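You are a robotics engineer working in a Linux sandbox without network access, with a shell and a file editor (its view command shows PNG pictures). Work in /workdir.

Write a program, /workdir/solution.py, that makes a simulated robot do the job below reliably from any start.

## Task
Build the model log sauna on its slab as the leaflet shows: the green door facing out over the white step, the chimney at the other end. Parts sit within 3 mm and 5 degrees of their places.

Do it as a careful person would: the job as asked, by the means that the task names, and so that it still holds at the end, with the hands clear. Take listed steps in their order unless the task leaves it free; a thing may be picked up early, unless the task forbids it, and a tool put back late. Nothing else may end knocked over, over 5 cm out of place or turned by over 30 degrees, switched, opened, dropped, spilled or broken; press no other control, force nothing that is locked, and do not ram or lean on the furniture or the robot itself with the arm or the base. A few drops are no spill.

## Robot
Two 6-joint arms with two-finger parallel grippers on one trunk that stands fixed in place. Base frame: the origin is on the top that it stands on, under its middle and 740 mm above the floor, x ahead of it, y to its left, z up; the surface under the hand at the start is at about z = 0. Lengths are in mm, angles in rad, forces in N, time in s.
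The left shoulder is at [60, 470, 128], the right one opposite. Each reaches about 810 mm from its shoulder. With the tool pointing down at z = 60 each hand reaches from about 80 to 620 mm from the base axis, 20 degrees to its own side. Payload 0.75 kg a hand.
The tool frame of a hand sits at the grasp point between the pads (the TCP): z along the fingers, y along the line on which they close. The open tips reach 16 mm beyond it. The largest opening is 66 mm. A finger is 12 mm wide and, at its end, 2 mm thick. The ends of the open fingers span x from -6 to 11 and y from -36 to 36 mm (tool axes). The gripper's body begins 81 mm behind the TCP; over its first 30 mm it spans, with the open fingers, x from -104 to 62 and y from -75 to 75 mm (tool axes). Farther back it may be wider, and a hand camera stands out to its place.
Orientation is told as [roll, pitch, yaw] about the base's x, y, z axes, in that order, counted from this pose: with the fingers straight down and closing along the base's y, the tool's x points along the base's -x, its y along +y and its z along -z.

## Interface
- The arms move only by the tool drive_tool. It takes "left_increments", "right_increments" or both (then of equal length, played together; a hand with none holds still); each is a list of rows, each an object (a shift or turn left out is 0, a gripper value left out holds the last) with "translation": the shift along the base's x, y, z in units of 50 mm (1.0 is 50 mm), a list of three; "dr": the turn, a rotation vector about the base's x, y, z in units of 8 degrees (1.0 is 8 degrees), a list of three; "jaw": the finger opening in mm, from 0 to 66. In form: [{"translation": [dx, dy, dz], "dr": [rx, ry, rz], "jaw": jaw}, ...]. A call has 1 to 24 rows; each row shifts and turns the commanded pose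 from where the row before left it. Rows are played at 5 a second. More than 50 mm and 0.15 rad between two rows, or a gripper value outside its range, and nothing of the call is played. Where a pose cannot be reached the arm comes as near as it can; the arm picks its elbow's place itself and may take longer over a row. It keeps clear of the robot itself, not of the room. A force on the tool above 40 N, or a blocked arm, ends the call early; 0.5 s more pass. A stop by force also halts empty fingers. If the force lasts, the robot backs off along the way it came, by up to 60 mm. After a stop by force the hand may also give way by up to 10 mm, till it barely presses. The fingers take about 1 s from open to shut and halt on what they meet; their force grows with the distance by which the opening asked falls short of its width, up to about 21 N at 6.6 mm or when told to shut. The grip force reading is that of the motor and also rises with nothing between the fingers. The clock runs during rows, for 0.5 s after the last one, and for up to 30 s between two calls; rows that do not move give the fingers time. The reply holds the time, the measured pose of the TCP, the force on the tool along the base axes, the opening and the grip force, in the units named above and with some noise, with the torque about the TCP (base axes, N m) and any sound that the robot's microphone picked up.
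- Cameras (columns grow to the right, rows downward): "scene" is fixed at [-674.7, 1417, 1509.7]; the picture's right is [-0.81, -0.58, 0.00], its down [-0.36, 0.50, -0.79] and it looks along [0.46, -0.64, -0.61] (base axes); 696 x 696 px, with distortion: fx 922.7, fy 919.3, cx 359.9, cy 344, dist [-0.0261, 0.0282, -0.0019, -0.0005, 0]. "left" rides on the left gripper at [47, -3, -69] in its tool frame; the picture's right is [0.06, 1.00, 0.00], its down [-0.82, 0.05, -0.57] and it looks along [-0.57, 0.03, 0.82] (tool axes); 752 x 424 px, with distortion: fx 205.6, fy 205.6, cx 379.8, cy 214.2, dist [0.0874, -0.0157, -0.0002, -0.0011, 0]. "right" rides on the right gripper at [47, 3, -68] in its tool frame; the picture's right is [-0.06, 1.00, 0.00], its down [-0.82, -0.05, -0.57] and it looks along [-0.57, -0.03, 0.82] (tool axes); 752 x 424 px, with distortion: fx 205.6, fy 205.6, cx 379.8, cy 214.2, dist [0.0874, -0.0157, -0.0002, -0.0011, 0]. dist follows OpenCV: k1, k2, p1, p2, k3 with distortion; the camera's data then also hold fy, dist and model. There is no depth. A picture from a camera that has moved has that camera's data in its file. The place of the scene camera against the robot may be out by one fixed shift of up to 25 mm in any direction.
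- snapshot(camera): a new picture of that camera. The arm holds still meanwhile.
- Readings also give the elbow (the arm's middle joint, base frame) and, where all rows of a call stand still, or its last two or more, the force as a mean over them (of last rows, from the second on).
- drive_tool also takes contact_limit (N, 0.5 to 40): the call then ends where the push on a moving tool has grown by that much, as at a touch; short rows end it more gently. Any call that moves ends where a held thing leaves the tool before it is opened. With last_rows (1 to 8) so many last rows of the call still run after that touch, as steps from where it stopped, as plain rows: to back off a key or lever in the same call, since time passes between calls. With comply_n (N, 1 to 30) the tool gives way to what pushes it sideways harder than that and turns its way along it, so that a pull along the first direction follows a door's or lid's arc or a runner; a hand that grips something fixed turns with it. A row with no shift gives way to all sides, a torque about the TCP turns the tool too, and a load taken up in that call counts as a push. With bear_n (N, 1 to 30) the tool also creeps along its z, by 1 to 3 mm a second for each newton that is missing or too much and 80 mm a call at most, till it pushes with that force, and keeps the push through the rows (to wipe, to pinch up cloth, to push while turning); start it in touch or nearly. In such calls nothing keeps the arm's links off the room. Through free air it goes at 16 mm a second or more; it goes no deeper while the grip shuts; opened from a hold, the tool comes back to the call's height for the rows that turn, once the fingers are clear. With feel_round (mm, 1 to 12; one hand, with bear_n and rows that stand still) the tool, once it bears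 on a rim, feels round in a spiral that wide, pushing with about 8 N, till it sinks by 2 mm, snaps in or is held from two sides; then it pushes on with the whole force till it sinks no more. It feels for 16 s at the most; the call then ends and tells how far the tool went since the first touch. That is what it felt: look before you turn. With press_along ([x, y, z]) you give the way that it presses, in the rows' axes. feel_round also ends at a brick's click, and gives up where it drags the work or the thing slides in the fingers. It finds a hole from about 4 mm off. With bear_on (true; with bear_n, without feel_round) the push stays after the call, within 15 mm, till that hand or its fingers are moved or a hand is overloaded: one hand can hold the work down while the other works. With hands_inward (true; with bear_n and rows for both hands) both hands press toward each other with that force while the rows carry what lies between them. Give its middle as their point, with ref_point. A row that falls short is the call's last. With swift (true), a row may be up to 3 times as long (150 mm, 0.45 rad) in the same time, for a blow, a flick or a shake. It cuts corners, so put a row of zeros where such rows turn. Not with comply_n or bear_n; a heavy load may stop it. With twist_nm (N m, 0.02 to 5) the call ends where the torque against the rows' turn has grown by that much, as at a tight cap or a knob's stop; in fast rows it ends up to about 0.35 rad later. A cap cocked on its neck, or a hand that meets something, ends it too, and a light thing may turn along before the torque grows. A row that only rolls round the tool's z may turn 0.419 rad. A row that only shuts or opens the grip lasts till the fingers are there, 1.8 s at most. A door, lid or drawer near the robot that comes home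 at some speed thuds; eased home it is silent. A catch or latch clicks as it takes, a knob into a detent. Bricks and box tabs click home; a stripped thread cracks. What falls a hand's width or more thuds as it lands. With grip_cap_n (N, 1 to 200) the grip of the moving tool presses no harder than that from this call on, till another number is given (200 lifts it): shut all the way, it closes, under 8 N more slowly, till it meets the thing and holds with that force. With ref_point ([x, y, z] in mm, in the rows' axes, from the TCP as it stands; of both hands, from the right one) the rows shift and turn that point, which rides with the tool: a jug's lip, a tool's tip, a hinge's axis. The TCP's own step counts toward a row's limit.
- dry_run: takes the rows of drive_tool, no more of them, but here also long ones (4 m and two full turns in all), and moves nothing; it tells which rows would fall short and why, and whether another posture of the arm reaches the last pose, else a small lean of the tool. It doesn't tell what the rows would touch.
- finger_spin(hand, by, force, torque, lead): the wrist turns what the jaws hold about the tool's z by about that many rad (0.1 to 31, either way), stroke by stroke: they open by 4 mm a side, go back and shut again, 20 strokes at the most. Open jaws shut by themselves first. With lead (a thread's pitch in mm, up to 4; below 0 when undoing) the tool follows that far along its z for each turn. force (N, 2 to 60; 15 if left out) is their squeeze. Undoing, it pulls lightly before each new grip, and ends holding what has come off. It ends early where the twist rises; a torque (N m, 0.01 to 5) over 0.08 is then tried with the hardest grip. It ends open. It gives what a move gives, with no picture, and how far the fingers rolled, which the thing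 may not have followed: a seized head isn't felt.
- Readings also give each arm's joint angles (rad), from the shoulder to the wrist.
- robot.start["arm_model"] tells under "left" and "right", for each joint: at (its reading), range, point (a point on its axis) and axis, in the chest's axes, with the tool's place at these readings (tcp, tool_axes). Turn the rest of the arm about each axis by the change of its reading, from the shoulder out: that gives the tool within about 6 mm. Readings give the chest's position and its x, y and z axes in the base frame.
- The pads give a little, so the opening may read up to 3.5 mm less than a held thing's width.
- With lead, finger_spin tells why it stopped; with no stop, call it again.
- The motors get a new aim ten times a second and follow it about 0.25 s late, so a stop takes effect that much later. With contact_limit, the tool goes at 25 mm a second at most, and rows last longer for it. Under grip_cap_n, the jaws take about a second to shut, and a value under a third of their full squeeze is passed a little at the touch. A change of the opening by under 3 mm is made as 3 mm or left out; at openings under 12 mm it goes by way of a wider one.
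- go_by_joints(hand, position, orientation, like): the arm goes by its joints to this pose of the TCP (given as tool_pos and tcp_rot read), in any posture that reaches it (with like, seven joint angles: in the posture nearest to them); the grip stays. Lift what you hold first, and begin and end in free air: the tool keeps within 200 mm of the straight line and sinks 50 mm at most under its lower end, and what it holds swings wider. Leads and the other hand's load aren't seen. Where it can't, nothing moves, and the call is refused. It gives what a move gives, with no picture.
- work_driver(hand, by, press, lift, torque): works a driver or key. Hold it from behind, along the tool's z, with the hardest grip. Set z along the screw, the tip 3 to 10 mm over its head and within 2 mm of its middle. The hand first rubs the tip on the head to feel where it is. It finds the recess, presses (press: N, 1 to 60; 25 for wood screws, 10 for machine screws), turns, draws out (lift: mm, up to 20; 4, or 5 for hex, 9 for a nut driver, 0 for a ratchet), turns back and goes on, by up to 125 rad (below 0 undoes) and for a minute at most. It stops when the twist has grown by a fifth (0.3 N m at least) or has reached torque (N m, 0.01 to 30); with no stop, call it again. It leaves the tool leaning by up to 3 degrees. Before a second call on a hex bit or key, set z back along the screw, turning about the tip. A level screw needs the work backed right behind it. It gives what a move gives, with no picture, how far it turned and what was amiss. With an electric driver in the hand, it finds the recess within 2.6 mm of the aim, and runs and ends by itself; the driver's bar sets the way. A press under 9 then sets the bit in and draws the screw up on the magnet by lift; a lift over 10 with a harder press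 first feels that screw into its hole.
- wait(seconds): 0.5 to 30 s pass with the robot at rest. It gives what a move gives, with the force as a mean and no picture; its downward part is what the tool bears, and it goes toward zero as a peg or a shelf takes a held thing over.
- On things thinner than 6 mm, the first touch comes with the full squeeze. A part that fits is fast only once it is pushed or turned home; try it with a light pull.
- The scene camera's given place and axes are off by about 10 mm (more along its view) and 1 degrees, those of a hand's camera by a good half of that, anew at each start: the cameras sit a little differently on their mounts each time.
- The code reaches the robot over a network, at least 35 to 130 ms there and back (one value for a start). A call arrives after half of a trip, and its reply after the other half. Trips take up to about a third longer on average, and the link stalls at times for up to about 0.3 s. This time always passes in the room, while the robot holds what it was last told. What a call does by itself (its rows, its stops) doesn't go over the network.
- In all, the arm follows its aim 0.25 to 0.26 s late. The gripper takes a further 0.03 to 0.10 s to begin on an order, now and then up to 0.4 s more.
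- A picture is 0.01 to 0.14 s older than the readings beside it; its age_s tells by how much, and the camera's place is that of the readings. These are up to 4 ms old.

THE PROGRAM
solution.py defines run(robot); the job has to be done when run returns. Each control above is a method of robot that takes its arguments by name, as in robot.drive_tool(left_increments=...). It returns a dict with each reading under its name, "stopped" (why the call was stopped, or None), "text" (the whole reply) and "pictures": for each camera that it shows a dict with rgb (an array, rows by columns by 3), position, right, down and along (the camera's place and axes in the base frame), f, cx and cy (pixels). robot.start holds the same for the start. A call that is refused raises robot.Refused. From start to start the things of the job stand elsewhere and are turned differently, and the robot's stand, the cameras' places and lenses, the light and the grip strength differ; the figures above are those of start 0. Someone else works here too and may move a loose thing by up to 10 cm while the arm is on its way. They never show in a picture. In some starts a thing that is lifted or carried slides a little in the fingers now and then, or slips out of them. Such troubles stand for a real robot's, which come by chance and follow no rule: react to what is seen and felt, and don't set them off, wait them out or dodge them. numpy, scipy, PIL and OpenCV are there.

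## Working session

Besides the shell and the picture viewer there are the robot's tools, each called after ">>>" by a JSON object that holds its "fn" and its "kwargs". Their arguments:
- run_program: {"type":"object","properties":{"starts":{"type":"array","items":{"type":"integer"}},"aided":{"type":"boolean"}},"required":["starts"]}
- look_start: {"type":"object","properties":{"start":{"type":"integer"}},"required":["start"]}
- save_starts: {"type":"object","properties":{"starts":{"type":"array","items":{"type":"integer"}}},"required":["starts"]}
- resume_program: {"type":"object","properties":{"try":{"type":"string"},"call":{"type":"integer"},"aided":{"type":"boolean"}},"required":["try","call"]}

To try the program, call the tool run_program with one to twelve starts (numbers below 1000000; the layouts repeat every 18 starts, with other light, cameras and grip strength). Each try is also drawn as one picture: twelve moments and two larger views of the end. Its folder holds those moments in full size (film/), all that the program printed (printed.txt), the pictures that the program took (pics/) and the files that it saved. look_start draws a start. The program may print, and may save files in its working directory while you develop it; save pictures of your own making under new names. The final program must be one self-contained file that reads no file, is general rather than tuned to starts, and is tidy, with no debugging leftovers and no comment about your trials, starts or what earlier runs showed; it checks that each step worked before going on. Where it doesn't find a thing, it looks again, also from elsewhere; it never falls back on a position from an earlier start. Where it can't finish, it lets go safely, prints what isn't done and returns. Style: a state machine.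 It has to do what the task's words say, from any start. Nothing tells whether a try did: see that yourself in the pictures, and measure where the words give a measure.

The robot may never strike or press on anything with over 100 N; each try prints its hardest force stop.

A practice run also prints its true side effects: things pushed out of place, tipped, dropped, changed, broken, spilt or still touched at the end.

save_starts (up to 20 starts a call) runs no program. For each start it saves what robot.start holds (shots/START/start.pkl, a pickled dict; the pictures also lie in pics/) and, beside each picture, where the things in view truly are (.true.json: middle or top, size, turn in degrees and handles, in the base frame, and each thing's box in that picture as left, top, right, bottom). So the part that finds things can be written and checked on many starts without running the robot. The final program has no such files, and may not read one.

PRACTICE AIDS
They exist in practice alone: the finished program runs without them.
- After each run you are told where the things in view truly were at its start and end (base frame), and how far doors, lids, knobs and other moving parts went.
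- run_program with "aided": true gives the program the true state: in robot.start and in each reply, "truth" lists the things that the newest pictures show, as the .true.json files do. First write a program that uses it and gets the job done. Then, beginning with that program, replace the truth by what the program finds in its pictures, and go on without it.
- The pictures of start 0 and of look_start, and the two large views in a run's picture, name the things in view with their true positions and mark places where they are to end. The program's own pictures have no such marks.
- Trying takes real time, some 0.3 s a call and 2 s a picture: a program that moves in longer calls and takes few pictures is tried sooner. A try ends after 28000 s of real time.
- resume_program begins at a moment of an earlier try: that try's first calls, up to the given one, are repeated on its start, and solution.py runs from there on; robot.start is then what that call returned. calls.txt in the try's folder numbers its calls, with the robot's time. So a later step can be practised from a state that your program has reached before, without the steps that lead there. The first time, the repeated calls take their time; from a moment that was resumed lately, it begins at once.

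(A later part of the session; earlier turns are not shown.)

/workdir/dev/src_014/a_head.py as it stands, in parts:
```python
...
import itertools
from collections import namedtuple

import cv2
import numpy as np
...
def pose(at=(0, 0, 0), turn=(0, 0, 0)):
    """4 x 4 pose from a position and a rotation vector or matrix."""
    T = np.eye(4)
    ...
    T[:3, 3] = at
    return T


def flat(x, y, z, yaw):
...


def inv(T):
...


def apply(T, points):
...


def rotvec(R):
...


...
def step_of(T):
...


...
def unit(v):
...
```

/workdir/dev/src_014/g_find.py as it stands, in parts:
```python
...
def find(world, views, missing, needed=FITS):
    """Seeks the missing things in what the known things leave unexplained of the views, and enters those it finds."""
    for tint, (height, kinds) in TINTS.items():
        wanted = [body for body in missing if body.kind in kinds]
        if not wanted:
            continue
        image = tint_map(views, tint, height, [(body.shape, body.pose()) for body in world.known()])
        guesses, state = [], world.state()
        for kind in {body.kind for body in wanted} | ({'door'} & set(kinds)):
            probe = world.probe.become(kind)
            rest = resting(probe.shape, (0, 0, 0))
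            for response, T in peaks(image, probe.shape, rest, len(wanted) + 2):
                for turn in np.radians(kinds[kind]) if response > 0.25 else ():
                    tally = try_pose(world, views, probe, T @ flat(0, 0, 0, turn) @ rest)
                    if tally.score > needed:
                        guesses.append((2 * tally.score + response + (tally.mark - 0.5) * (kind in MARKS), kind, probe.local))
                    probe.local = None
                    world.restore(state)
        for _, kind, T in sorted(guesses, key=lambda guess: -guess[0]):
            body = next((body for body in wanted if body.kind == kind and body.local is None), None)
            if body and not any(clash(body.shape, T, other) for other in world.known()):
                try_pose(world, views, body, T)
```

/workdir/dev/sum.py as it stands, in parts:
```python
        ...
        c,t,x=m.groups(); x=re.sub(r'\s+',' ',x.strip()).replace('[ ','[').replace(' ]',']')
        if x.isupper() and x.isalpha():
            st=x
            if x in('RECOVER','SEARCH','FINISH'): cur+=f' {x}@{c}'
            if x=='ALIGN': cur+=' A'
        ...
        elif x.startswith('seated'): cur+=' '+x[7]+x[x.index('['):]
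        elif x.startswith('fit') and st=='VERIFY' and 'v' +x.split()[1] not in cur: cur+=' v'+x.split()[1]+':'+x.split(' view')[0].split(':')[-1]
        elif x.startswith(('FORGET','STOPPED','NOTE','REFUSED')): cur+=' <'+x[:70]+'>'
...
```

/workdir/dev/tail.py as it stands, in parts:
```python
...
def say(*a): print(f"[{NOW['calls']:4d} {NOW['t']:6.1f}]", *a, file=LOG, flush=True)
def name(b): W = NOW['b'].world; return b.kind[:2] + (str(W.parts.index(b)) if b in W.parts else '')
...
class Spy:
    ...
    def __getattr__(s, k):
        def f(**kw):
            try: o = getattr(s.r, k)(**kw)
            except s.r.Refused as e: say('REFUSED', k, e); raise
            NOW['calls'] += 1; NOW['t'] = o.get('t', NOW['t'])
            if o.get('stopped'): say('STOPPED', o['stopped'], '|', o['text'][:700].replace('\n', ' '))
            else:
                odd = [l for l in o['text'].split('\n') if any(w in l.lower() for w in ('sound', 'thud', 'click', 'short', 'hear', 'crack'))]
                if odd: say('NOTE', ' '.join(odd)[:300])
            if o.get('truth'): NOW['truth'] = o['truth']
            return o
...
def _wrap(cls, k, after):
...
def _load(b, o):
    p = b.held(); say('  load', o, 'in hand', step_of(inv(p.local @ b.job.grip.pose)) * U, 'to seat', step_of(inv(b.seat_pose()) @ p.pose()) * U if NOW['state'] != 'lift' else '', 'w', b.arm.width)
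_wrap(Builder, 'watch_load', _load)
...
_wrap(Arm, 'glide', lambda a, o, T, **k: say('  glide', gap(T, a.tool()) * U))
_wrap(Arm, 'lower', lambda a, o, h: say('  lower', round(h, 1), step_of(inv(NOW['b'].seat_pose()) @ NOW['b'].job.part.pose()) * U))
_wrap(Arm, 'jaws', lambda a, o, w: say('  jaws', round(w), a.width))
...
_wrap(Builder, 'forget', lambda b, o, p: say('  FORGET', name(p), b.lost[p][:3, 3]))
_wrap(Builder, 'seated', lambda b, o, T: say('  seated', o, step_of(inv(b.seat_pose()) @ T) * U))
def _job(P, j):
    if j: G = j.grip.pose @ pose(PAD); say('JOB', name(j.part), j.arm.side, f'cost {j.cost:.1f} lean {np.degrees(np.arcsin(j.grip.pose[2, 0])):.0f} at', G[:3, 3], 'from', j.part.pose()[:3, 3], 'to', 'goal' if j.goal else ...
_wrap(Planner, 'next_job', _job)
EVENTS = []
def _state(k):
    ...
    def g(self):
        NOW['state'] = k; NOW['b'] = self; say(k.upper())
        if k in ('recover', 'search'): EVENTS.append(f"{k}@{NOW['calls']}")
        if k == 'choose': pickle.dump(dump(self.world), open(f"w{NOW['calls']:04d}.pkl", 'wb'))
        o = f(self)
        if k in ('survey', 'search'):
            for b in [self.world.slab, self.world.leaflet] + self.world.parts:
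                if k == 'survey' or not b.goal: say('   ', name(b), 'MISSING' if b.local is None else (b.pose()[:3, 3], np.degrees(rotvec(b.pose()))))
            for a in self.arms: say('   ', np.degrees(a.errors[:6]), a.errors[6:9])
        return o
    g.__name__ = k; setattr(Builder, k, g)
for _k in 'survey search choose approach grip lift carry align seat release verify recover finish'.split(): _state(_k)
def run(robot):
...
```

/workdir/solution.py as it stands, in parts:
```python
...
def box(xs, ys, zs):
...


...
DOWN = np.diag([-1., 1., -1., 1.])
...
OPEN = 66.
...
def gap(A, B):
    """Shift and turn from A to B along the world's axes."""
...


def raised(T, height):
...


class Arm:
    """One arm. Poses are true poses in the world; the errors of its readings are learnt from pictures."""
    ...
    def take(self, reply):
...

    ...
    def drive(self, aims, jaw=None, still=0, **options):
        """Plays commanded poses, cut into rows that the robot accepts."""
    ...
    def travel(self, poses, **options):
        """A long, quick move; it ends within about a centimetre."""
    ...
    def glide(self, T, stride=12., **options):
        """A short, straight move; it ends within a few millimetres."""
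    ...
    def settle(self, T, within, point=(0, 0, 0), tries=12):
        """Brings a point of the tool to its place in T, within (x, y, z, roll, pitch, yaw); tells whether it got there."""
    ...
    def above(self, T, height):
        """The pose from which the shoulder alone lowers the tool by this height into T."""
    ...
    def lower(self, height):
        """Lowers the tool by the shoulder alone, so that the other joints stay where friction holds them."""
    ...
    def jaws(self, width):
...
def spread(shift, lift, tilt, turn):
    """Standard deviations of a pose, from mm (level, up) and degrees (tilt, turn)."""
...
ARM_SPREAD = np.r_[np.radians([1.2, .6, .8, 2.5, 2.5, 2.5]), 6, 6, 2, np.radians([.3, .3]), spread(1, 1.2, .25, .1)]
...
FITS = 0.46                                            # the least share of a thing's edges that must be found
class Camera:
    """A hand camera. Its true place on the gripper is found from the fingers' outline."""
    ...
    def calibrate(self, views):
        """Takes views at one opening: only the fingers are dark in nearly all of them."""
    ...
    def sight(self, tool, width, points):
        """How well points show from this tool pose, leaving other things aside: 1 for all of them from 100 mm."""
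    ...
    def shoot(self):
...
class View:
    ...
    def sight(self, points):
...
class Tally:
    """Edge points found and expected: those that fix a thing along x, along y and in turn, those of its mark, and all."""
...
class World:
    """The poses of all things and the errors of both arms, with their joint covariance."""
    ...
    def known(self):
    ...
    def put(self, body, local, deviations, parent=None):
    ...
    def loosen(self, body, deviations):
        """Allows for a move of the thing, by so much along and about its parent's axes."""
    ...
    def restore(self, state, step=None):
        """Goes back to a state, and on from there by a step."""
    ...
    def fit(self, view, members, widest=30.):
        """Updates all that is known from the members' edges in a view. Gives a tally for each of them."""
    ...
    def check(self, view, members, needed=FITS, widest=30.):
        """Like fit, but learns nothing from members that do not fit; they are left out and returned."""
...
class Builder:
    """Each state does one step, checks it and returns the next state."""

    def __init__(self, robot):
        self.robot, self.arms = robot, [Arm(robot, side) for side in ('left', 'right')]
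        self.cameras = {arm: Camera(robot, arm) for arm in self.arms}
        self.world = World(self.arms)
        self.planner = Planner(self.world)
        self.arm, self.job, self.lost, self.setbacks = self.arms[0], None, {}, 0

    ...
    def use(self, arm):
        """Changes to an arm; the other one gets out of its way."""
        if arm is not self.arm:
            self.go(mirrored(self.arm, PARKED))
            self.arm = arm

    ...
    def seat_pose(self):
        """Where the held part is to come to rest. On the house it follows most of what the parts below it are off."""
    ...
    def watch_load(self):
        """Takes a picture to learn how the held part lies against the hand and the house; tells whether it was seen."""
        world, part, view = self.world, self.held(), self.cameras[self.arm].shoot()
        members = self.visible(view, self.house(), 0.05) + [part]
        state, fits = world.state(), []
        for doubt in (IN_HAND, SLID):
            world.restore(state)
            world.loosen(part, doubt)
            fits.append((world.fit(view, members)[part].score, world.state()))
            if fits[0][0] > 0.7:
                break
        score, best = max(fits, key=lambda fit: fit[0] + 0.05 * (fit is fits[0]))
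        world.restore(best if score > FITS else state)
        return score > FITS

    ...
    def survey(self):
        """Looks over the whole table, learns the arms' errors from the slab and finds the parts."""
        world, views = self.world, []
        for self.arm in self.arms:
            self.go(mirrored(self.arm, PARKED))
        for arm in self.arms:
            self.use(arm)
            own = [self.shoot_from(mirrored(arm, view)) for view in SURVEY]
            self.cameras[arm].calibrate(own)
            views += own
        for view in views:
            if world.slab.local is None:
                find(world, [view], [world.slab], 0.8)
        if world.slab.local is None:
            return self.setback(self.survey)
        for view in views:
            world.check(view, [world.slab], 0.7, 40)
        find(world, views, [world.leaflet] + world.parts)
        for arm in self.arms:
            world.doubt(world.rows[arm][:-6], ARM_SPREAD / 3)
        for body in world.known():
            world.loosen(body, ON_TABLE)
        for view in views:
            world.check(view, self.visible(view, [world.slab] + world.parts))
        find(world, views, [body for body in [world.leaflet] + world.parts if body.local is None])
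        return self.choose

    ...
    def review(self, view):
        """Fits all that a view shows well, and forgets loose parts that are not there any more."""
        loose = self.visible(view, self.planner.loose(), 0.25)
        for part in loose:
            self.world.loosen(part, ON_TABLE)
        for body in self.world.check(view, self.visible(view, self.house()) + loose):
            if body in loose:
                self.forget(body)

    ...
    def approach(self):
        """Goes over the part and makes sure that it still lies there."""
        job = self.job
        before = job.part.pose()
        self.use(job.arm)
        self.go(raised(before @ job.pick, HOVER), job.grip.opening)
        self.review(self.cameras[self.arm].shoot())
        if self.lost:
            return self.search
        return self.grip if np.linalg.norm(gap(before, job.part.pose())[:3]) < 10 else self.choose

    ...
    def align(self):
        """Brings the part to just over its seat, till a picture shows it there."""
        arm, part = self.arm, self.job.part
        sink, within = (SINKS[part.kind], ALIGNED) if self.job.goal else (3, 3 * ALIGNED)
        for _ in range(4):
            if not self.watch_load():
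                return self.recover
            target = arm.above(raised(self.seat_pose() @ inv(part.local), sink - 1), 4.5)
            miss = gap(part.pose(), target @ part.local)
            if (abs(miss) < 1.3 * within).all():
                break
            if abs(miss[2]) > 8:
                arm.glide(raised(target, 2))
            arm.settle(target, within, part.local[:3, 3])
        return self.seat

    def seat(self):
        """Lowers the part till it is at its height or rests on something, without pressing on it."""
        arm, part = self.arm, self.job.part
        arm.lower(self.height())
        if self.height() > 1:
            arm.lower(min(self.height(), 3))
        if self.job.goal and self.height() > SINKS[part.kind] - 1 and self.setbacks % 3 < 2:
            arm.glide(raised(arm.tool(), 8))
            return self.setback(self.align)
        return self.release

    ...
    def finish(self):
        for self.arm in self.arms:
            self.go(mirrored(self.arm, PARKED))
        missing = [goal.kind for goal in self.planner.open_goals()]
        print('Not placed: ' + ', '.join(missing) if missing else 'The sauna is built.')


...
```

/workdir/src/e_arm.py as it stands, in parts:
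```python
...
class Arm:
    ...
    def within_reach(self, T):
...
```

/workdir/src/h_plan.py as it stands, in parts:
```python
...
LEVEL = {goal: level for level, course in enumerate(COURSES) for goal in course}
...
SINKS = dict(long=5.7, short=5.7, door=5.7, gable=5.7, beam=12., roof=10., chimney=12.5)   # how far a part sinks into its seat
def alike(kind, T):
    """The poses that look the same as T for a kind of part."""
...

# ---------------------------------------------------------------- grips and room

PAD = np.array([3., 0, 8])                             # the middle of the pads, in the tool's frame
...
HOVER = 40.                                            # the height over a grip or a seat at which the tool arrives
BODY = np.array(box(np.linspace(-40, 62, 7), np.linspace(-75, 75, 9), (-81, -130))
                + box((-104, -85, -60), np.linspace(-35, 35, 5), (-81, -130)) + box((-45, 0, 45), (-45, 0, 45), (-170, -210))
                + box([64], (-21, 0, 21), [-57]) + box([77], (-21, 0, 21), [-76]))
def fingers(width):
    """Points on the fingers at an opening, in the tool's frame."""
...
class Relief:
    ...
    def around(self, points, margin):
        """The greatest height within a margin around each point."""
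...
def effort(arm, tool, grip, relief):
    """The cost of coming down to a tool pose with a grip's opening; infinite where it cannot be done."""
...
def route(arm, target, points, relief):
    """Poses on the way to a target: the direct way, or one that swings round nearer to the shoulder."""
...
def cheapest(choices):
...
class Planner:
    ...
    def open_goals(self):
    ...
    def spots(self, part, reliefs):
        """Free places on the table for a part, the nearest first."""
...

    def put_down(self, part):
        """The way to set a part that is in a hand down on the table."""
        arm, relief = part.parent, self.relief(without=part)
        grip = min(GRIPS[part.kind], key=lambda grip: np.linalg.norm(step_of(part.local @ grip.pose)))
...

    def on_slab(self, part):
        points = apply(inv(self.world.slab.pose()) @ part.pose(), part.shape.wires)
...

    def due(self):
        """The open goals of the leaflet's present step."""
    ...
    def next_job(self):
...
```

```bash
cd /workdir; export OMP_NUM_THREADS=1 OPENBLAS_NUM_THREADS=1; python - <<'E'
s=open('src/h_plan.py').read()
a=s.index("    def put_down("); b=s.index("    def on_slab(")
s=s[:a]+'''    def put_down(self, job):
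        """The job changed so that its part, which is in the hand, is set down on the table."""
        relief = self.relief(without=job.part)
        jobs = (job._replace(cost=effort(job.arm, raised(T, 4) @ inv(job.part.local), job.grip, relief), goal=None, place=T)
                for T in self.spots(job.part, [relief]))
        return cheapest(itertools.islice((job for job in jobs if np.isfinite(job.cost)), 30))

    def seat(self, goal, place):
        """Where a part comes to rest at a goal: it follows most of what the parts below it are off."""
        below = [part for part in self.world.parts if part.goal and LEVEL[part.goal] == LEVEL[goal] - 1]
        off = np.mean([gap(part.goal.place, part.local)[:3] for part in below] or [np.zeros(3)], axis=0)
        return pose(off * (0.8, 0.8, 0)) @ place

'''+s[b:]
s=s.replace('''# ---------------------------------------------------------------- grips and room''','''def seated(shape, seat, T):
    """Whether a part at this pose is down in a seat."""
    points = 0.7 * np.array(box(*zip(shape.low, shape.high)))
    return abs(apply(T, points) - apply(seat, points)).max() < 2.9


# ---------------------------------------------------------------- grips and room''')
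open('src/h_plan.py','w').write(s)
s=open('src/g_find.py').read()
s=s.replace("if tally.score > needed:","if tally.score > needed and tally.seen > 20:")
open('src/g_find.py','w').write(s)
E
cat > src/i_main.py <<'E'


# ---------------------------------------------------------------- the state machine

def looking(x, y, z, yaw=0, pitch=0):
    return flat(x, y, z, np.radians(yaw)) @ pose(turn=(0, -np.radians(pitch), 0)) @ DOWN


# Where the left hand goes to see its half of the table (x, y, z, yaw, pitch), and where it waits; the right hand mirrors it.
SURVEY = np.array([(260, 40, 260, 0, 0), (290, 90, 170, -90, 0), (260, 0, 170, 90, 0), (400, 110, 220, 0, 0), (500, 260, 250, 0, 0),
                   (540, 470, 260, 0, 10), (350, 360, 270, 0, 0), (330, 520, 260, -90, 0), (190, 400, 260, 0, -10), (140, 200, 260, 0, -10)])
ELSEWHERE = np.array([20, 30, -30, 40, 5])             # how a further look differs from these
PARKED = (230, 470, 250, 0, 0)
ON_TABLE = spread(3, .1, .2, 1.5)                      # how far a part may lie from where it was last seen
NEAR_SEAT, PERCHED, SEATED = spread(1.5, 1.5, 1.5, 1), spread(5, 3, 3, 3), spread(.8, .3, .3, .4)
IN_HAND = np.r_[1.5, .5, 1.5, np.radians([1, 2, .7])]  # how far it may have shifted in the fingers, in the tool's frame
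SLID = np.r_[8, 1, 5, np.radians([2, 10, 2])]
ALIGNED = np.array([.7, .7, 1.8, .025, .025, .008])
SURE = 0.68                                            # the share of a part's edges that leaves no doubt
TRIES = 10                                             # setbacks allowed for one part


def mirrored(arm, view):
    return looking(*view * np.array([1, arm.sign, 1, arm.sign, 1]))


class Builder:
    """Each state does one step, checks it and returns the next state."""

    def __init__(self, robot):
        self.robot, self.arms = robot, [Arm(robot, side) for side in ('left', 'right')]
        self.cameras = {arm: Camera(robot, arm) for arm in self.arms}
        self.world = World(self.arms)
        self.planner = Planner(self.world)
        self.arm, self.job, self.lost = self.arms[0], None, {}
        self.setbacks, self.sweeps, self.trim = 0, 0, np.zeros(3)

    def run(self):
        state = self.survey
        while state:
            try:
                state = state()
            except (Stopped, self.robot.Refused):
                state = self.setback(self.recover)

    def setback(self, state):
        """Counts a step that went wrong. The state comes next, unless too many did."""
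        self.setbacks += 1
        return state if self.setbacks <= TRIES + 4 else self.finish

    # ---- moving

    def held(self):
        return next((part for part in self.world.parts if part.parent is self.arm), None)

    def go(self, target, jaw=None):
        arm, part = self.arm, self.held()
        points = np.vstack([BODY, fingers(max(arm.width, jaw or 0))] + ([apply(part.local, part.shape.wires)] if part else []))
        arm.travel(route(arm, target, points, self.planner.relief(without=part)), jaw=jaw, still=1)

    def use(self, arm):
        """Changes to an arm; the other one gets out of its way."""
        if arm is not self.arm:
            self.go(mirrored(self.arm, PARKED))
            self.arm = arm

    def place(self):
        """Where the job's part is to come to rest."""
        job = self.job
        return self.world.slab.pose() @ pose(self.trim) @ self.planner.seat(job.goal, job.place) if job.goal else job.place

    def height(self):
        return gap(self.place(), self.job.part.pose())[2]

    # ---- looking

    def shoot_from(self, target):
        target = self.arm.within_reach(target)
        room = self.planner.relief().room(apply(target, np.vstack([BODY, fingers(OPEN)])), 15)
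        self.go(self.arm.within_reach(raised(target, max(0, 25 - room))), OPEN)
        return self.cameras[self.arm].shoot()

    def sweep(self, arm):
        """Views of an arm's half of the table; every other sweep takes them from elsewhere."""
        self.use(arm)
        return [self.shoot_from(mirrored(arm, view + self.sweeps % 2 * ELSEWHERE)) for view in SURVEY]

    def look_around(self, point, slant, turns):
        """Views of a point from 260 mm, at a slant and from several sides (degrees)."""
        if point[1] * self.arm.sign < -110:
            self.use(next(arm for arm in self.arms if arm is not self.arm))
        shoulder, views = self.arm.chain.shoulder[:2], []
        way = unit(point[:2] - shoulder)
        x, y = shoulder + way * max(np.linalg.norm(point[:2] - shoulder), 210)
        for heading in np.degrees(np.arctan2(way[1], way[0])) + np.array(turns):
            eye = apply(looking(x, y, point[2], heading, slant), (0, 0, -260))
            views.append(self.shoot_from(looking(*eye, heading, slant - 12) @ pose(-self.cameras[self.arm].mount[:3, 3])))
        return views

    def visible(self, view, bodies, least=0.05):
        return [body for body in bodies if body.local is not None and view.sight(apply(body.pose(), body.shape.wires)) > least]

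    def house(self):
        return [self.world.slab] + [part for part in self.world.parts if part.goal]

    def missing(self):
        return [part for part in self.world.parts if part.local is None]

    def forget(self, part):
        self.lost[part] = part.pose()
        part.parent = part.local = part.goal = None

    def review(self, view):
        """Fits all that a view shows well, and forgets loose parts that are not there any more."""
        loose = self.visible(view, self.planner.loose(), 0.25)
        for part in loose:
            self.world.loosen(part, ON_TABLE / (3 if part.parent else 1))
        for body in self.world.check(view, self.visible(view, self.house(), 0.15) + loose):
            if body in loose:
                self.forget(body)

    def measure(self, part, views):
        """Fits a part together with the house; gives its tally and how much of the house showed."""
        sums, shown = 0, 0
        for view in views:
            tallies = self.world.fit(view, self.visible(view, [body for body in self.house() if body is not part]) + [part])
            sums, shown = sums + tallies.pop(part).sums, shown + sum(tally.sums[4, 0] for tally in tallies.values())
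        return Tally(sums), shown

    def locate(self, part, views, guesses):
        """Fits a part from guesses (pose, deviations, parent), the likeliest first, and keeps the best fit. Tells whether there was one."""
        world, fits = self.world, []
        part.local = None
        state = world.state()
        for T, deviations, parent in guesses:
            world.put(part, T, deviations, parent)
            tally, _ = self.measure(part, views)
            fits.append(((tally.score - 0.02 * len(fits)) * (tally.seen > 20), parent, world.state()))
            part.local = None
            world.restore(state)
        score, parent, best = max(fits, key=lambda fit: fit[0], default=(0, None, None))
        if score > FITS:
            part.parent = parent
            world.restore(best)
        return score > FITS

    def near_seats(self, part):
        """Guesses for a part that lies in a seat which is due, or on top of it."""
        seats = [self.planner.seat(goal, goal.place) for goal in self.planner.due() if goal.kind == part.kind]
        return [(raised(seat, height), deviations, self.world.slab)
                for height, deviations in ((0, NEAR_SEAT), (5, PERCHED)) for seat in seats]

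    def build_in(self, part, views):
        """Counts a part as built in if it lies in a seat which is due, and tells whether it does."""
        for goal in self.planner.due() if part.parent is self.world.slab else ():
            for seat in alike(goal.kind, self.planner.seat(goal, goal.place)):
                if goal.kind == part.kind and seated(part.shape, seat, part.local):
                    self.world.put(part, seat, SEATED, self.world.slab)
                    self.measure(part, views)
                    part.goal, self.setbacks, self.trim = goal, 0, np.zeros(3)
                    return True
        return False

    def identify(self, views):
        """Seeks the missing parts in views: where they were, at their seats, and anywhere on the table."""
        for view in views:
            self.review(view)
        for part in self.missing():
            was = [(self.lost[part], ON_TABLE, None)] if part in self.lost and not part.shape.lifted(self.lost[part]) else []
            if self.locate(part, views, was + self.near_seats(part)):
                self.build_in(part, views)
        find(self.world, views, self.missing())

    def audit(self, views):
        """Forgets the parts of the house that the views do not bear out; those above them count as loose again."""
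        built = self.house()[1:]
        tallies = [self.world.fit(view, self.house()) for view in views]
        for part in built:
            tally = Tally(sum(tally[part].sums for tally in tallies))
            if part.goal and tally.seen > 80 and tally.score < 0.35:
                for other in built:
                    if other.goal and LEVEL[other.goal] > LEVEL[part.goal]:
                        other.goal = None
                self.forget(part)

    def watch_load(self):
        """Takes a picture to learn how the held part lies against the hand and the house; tells whether it was seen."""
        world, part, view = self.world, self.held(), self.cameras[self.arm].shoot()
        if self.hand_empty():
            return False
        state, fits = world.state(), []
        for doubt in (IN_HAND, SLID):
            world.restore(state)
            world.loosen(part, doubt)
            fits.append((self.measure(part, [view])[0].score - 0.05 * len(fits), world.state()))
            if fits[0][0] > 0.75:
                break
        score, best = max(fits, key=lambda fit: fit[0])
        world.restore(best if score > FITS else state)
        return score > FITS

    def hand_empty(self):
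        return self.arm.width < self.job.grip.width - 5

    # ---- states

    def survey(self):
        """Looks over the whole table, learns the arms' errors from the slab and finds the parts."""
        world, views = self.world, []
        for self.arm in self.arms:
            self.go(mirrored(self.arm, PARKED))
        for arm in self.arms:
            own = self.sweep(arm)
            if not self.sweeps:
                self.cameras[arm].calibrate(own)
            views += own
        self.sweeps += 1
        for view in views:
            if world.slab.local is None:
                find(world, [view], [world.slab], 0.8)
        if world.slab.local is None:
            self.setbacks += 3
            return self.setback(self.survey)
        for view in views:
            world.check(view, [world.slab], 0.7, 40)
        find(world, views, [world.leaflet] + world.parts)
        for arm in self.arms:
            world.doubt(world.rows[arm][:-6], ARM_SPREAD / 3)
        for body in world.known():
            world.loosen(body, ON_TABLE)
        for view in views:
            world.check(view, self.visible(view, [world.slab] + world.parts, 0.15))
        find(world, views, [body for body in [world.leaflet] + world.parts if body.local is None])
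        return self.rummage if self.missing() else self.choose

    def choose(self):
        """Picks the next move."""
        if self.world.slab.local is None:
            return self.survey
        if not self.planner.open_goals() or self.setbacks > TRIES:
            return self.finish
        if self.lost:
            return self.search
        self.job = self.planner.next_job()
        if self.job:
            return self.approach
        self.setbacks += 3
        return self.rummage

    def search(self):
        """Looks for a lost part from around where it was last seen. If that was over the house, checks the house too."""
        part, T = next(iter(self.lost.items()))
        point = apply(T, part.shape.middle)
        over_house = np.linalg.norm(gap(T, self.world.slab.pose())[:2]) < 150
        point[2] = self.planner.relief().around(point[None], 50)[0] if over_house else 12
        views = self.look_around(point, 22, (0, -65, 65))
        self.identify(views)
        self.lost = {other: T for other, T in self.lost.items() if other.local is None and other is not part}
        if part.local is None and not part.goal:
            return self.setback(self.rummage)
        if over_house:
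            self.audit(views)
        return self.setback(self.choose)

    def rummage(self):
        """Looks over the whole table again."""
        views = [view for arm in self.arms for view in self.sweep(arm)]
        self.sweeps += 1
        self.identify(views)
        self.lost = {}
        return self.choose

    def approach(self):
        """Goes over the part and makes sure that it still lies there."""
        job = self.job
        before = job.part.pose()
        self.use(job.arm)
        self.go(raised(before @ job.pick, HOVER), job.grip.opening)
        self.review(self.cameras[self.arm].shoot())
        if self.lost:
            return self.search
        return self.grip if np.linalg.norm(gap(before, job.part.pose())[:3]) < 10 else self.setback(self.choose)

    def grip(self):
        """Comes down on the part and shuts the fingers; their opening tells whether they have it."""
        arm, job = self.arm, self.job
        target = job.part.pose() @ job.pick
        arm.glide(target)
        if gap(target, arm.tool())[2] > 7:
            return self.setback(self.recover)
        arm.settle(target, np.array([1.5, 1.5, 1.5, .03, .03, .03]), PAD, tries=4)
        arm.jaws(0)
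        if self.hand_empty() or arm.width > job.grip.width + 3:
            arm.jaws(job.grip.opening)
            return self.setback(self.recover)
        slip = (inv(job.grip.frame) @ inv(job.part.pose()) @ arm.tool() @ pose(PAD))[:3, 3] * (1, 0, 1)
        self.world.put(job.part, inv(pose(job.grip.frame[:3, :3] @ slip) @ job.grip.pose), np.zeros(6), arm)
        self.world.loosen(job.part, IN_HAND)
        return self.lift

    def lift(self):
        self.arm.glide(raised(self.arm.tool(), HOVER))
        return self.carry if self.watch_load() else self.setback(self.recover)

    def carry(self):
        self.go(self.arm.within_reach(raised(self.place() @ inv(self.job.part.local), HOVER)))
        return self.align

    def align(self):
        """Brings the part to just over its seat, till a picture shows it there."""
        arm, job, part = self.arm, self.job, self.job.part
        sink, within = (SINKS[part.kind], ALIGNED) if job.goal else (3, 3 * ALIGNED)
        for _ in range(4):
            if not self.watch_load() and (job.goal or self.hand_empty()):
                return self.setback(self.recover)
            tool = self.place() @ inv(part.local)
            slid = np.linalg.norm(step_of(part.local @ job.grip.pose) * (1, 1, 1, 80, 80, 80)) > 6
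            if job.goal and slid and np.isinf(effort(arm, tool, job.grip, self.planner.relief(without=part))):
                return self.setback(self.set_aside)
            target = arm.above(raised(tool, sink - 1), 4.5)
            miss = gap(part.pose(), target @ part.local)
            if (abs(miss) < 1.3 * within).all():
                break
            if np.linalg.norm(miss * (1, 1, 1, 100, 100, 100)) > 8:
                arm.glide(raised(target, 2))
            arm.settle(target, within, part.local[:3, 3])
        return self.seat

    def seat(self):
        """Lowers the part till it is at its height or rests on something, without pressing on it."""
        arm, part = self.arm, self.job.part
        arm.lower(self.height())
        if self.height() > 1:
            arm.lower(min(self.height(), 3))
        if self.job.goal and self.height() > SINKS[part.kind] - 1 and self.setbacks % 3 < 2:
            arm.glide(raised(arm.tool(), 8))
            return self.setback(self.align)
        return self.release

    def release(self):
        arm, job, world = self.arm, self.job, self.world
        if job.goal:
            world.put(job.part, self.planner.seat(job.goal, job.place), NEAR_SEAT, world.slab)
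        else:
            world.put(job.part, job.place, ON_TABLE)
        arm.jaws(job.grip.opening)
        arm.glide(raised(arm.tool(), HOVER))
        return self.verify

    def verify(self):
        """Looks whether the part has come to rest in its place; in doubt, also from the sides."""
        job, part, views = self.job, self.job.part, [self.cameras[self.arm].shoot()]
        if not job.goal:
            self.review(views[0])
            return self.choose
        seat, state = part.local, self.world.state()
        tally, shown = self.measure(part, views)
        if tally.score > SURE and shown > 25 and self.build_in(part, views):
            return self.choose
        self.world.restore(state)
        views = self.look_around(part.pose()[:3, 3], 38, (-45, 45)) + views
        guesses = [(seat, NEAR_SEAT, part.parent), (raised(seat, 5), PERCHED, part.parent)]
        if not self.locate(part, views, guesses):
            part.parent, part.local = self.world.slab, seat
            self.forget(part)
        elif self.build_in(part, views):
            return self.choose
        else:
            self.trim = self.trim - gap(seat, part.local)[:3].clip(-4, 4) * (0.5, 0.5, 0)
        return self.setback(self.choose)

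    def set_aside(self):
        """Changes the job so that the held part goes onto the table, where it can be taken anew."""
        self.job = self.planner.put_down(self.job) or self.job
        return self.carry

    def recover(self):
        """After a stop or a failed check: finds out whether the part is still in the hand, and backs off upward."""
        arm, part = self.arm, self.held()
        arm.take(self.robot.wait(seconds=1))
        if part and self.hand_empty():
            self.forget(part)
        arm.glide(arm.within_reach(raised(arm.tool(), 25)))
        if not self.held():
            return self.choose
        return self.set_aside if self.setbacks >= 4 and self.job.goal else self.carry

    def finish(self):
        """Lets go of what is still held, takes the hands away and tells what is not done."""
        if self.held():
            with suppress(Stopped, self.robot.Refused):
                self.arm.drive([raised(self.arm.aim, -self.height() - 10)], contact_limit=5)
            self.forget(self.held())
            with suppress(Stopped, self.robot.Refused):
                self.arm.jaws(self.job.grip.opening)
                self.arm.glide(raised(self.arm.tool(), HOVER))
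        for self.arm in self.arms:
            with suppress(Stopped, self.robot.Refused):
                self.go(mirrored(self.arm, PARKED))
        missing = [goal.kind for goal in self.planner.open_goals()]
        print('Not placed: ' + ', '.join(missing) if missing else 'The sauna is built.')


def run(robot):
    Builder(robot).run()
E
python - <<'E'
s=open('/workdir/src/a_head.py').read()
s=s.replace("from collections import namedtuple\n","from collections import namedtuple\nfrom contextlib import suppress\n")
open('/workdir/src/a_head.py','w').write(s)
s=open('/workdir/src/i_main.py').read()
s=s.replace("""            was = [(self.lost[part], ON_TABLE, None)] if part in self.lost and not part.shape.lifted(self.lost[part]) else []
""","""            was = [(T, ON_TABLE, None) for other, T in self.lost.items() if other is part and apply(T, part.shape.points)[:, 2].min() < 3]
""")
open('/workdir/src/i_main.py','w').write(s)
s=open('/workdir/dev/tail.py').read()
s=s.replace("b.seat_pose()","b.place()").replace("NOW['b'].seat_pose()","NOW['b'].place()")
s=s.replace("""_wrap(Builder, 'seated', lambda b, o, T: say('  seated', o, step_of(inv(b.seat_pose()) @ T) * U))""","""_seated = seated
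def seated(shape, seat, T):
    o = _seated(shape, seat, T); d = step_of(inv(seat) @ T) * U
    if abs(d).max() < 30: say('  seated', o, d)
    return o
_wrap(Builder, 'locate', lambda b, o, p, views, g: say('  locate', name(p), o, len(g), '' if p.local is None else (p.local[:3, 3], np.degrees(rotvec(p.local)))))""")
s=s.replace("survey search choose approach grip lift carry align seat release verify recover finish","survey search rummage choose approach grip lift carry align seat release verify set_aside recover finish")
s=s.replace("if k in ('recover', 'search')","if k in ('recover', 'search', 'rummage', 'set_aside')").replace("if k in ('survey', 'search'):","if k in ('survey', 'search', 'rummage'):")
s=s.replace("say('JOB'","say('JOB'")
s=s.replace("if o.get('stopped'): say('STOPPED', o['stopped'], '|', o['text'][:700].replace('\\n', ' '))","if o.get('stopped'): say('STOPPED', o['stopped'], '|', o['text'][:1400].replace('\\n', ' ')); EVENTS.append(f\"STOP@{NOW['calls']}\")")
open('/workdir/dev/tail.py','w').write(s)
s=open('/workdir/dev/sum.py').read()
s=s.replace("x.isupper() and x.isalpha()","x.isupper() and x.replace('_','').isalpha()").replace("('RECOVER','SEARCH','FINISH')","('RECOVER','SEARCH','FINISH','RUMMAGE','SET_ASIDE')").replace("' v'+x.split()[1]+':'","' '+x.split()[1]+':'").replace("'v' +x.split()[1] not in cur","x.split()[1]+':' not in cur")
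open('/workdir/dev/sum.py','w').write(s)
E
dev/build.sh; python -m pyflakes solution.py 2>/dev/null | head; grep -n "seat_pose" solution.py
```

```text
(no output)
```

```bash
cd /workdir && ls src dev && wc -l src/*.py solution.py && cat dev/build.sh
```

```text
dev:
arm1.py
arm2.py
arm3.py
arm4.py
arm5.py
arm6.py
ba0.py
ba1.py
ba2.py
ba3.pkl
ba3.py
ba3a.py
ba3v.py
base0.py
base1.py
base2.py
be1.py
build.sh
cal1.py
close.pkl
col.npy
col1.py
edges.pkl
ex1.py
ex2.py
ex3.py
ex4.py
ex5.py
ex6.py
ex7.py
f1.py
f2.py
f3.py
f4.py
f5.py
f6.py
f7.py
fing.pkl
fing.py
geo.py
grip.py
hy.py
lay.py
lf1.py
lf2.py
lf3.py
lf4.py
lib.py
m1.py
m2.py
m3.py
m4.py
mo.py
mon.sh
mont.py
mounts.pkl
ov.py
p1.py
p2.py
parts0.pkl
parts10.pkl
parts3.pkl
plot.py
poses0.pkl
poses10.pkl
poses3.pkl
r1.py
r2.py
reach.py
sh1.py
sh2.py
sh3.py
sn.py
src_014
sum.py
t1.py
tail.py
vr.py
zoom.py

src:
a_head.py
b_shapes.py
c_edges.py
d_kin.py
e_arm.py
f_world.py
g_find.py
h_plan.py
i_main.py
    66 src/a_head.py
   134 src/b_shapes.py
   137 src/c_edges.py
    63 src/d_kin.py
   172 src/e_arm.py
   209 src/f_world.py
   125 src/g_find.py
   286 src/h_plan.py
   405 src/i_main.py
  1679 solution.py
  3276 total
#!/bin/sh
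cd /workdir; cat src/*.py dev/tail.py "$@" > solution.py; python -c "import ast;ast.parse(open('solution.py').read())"
```

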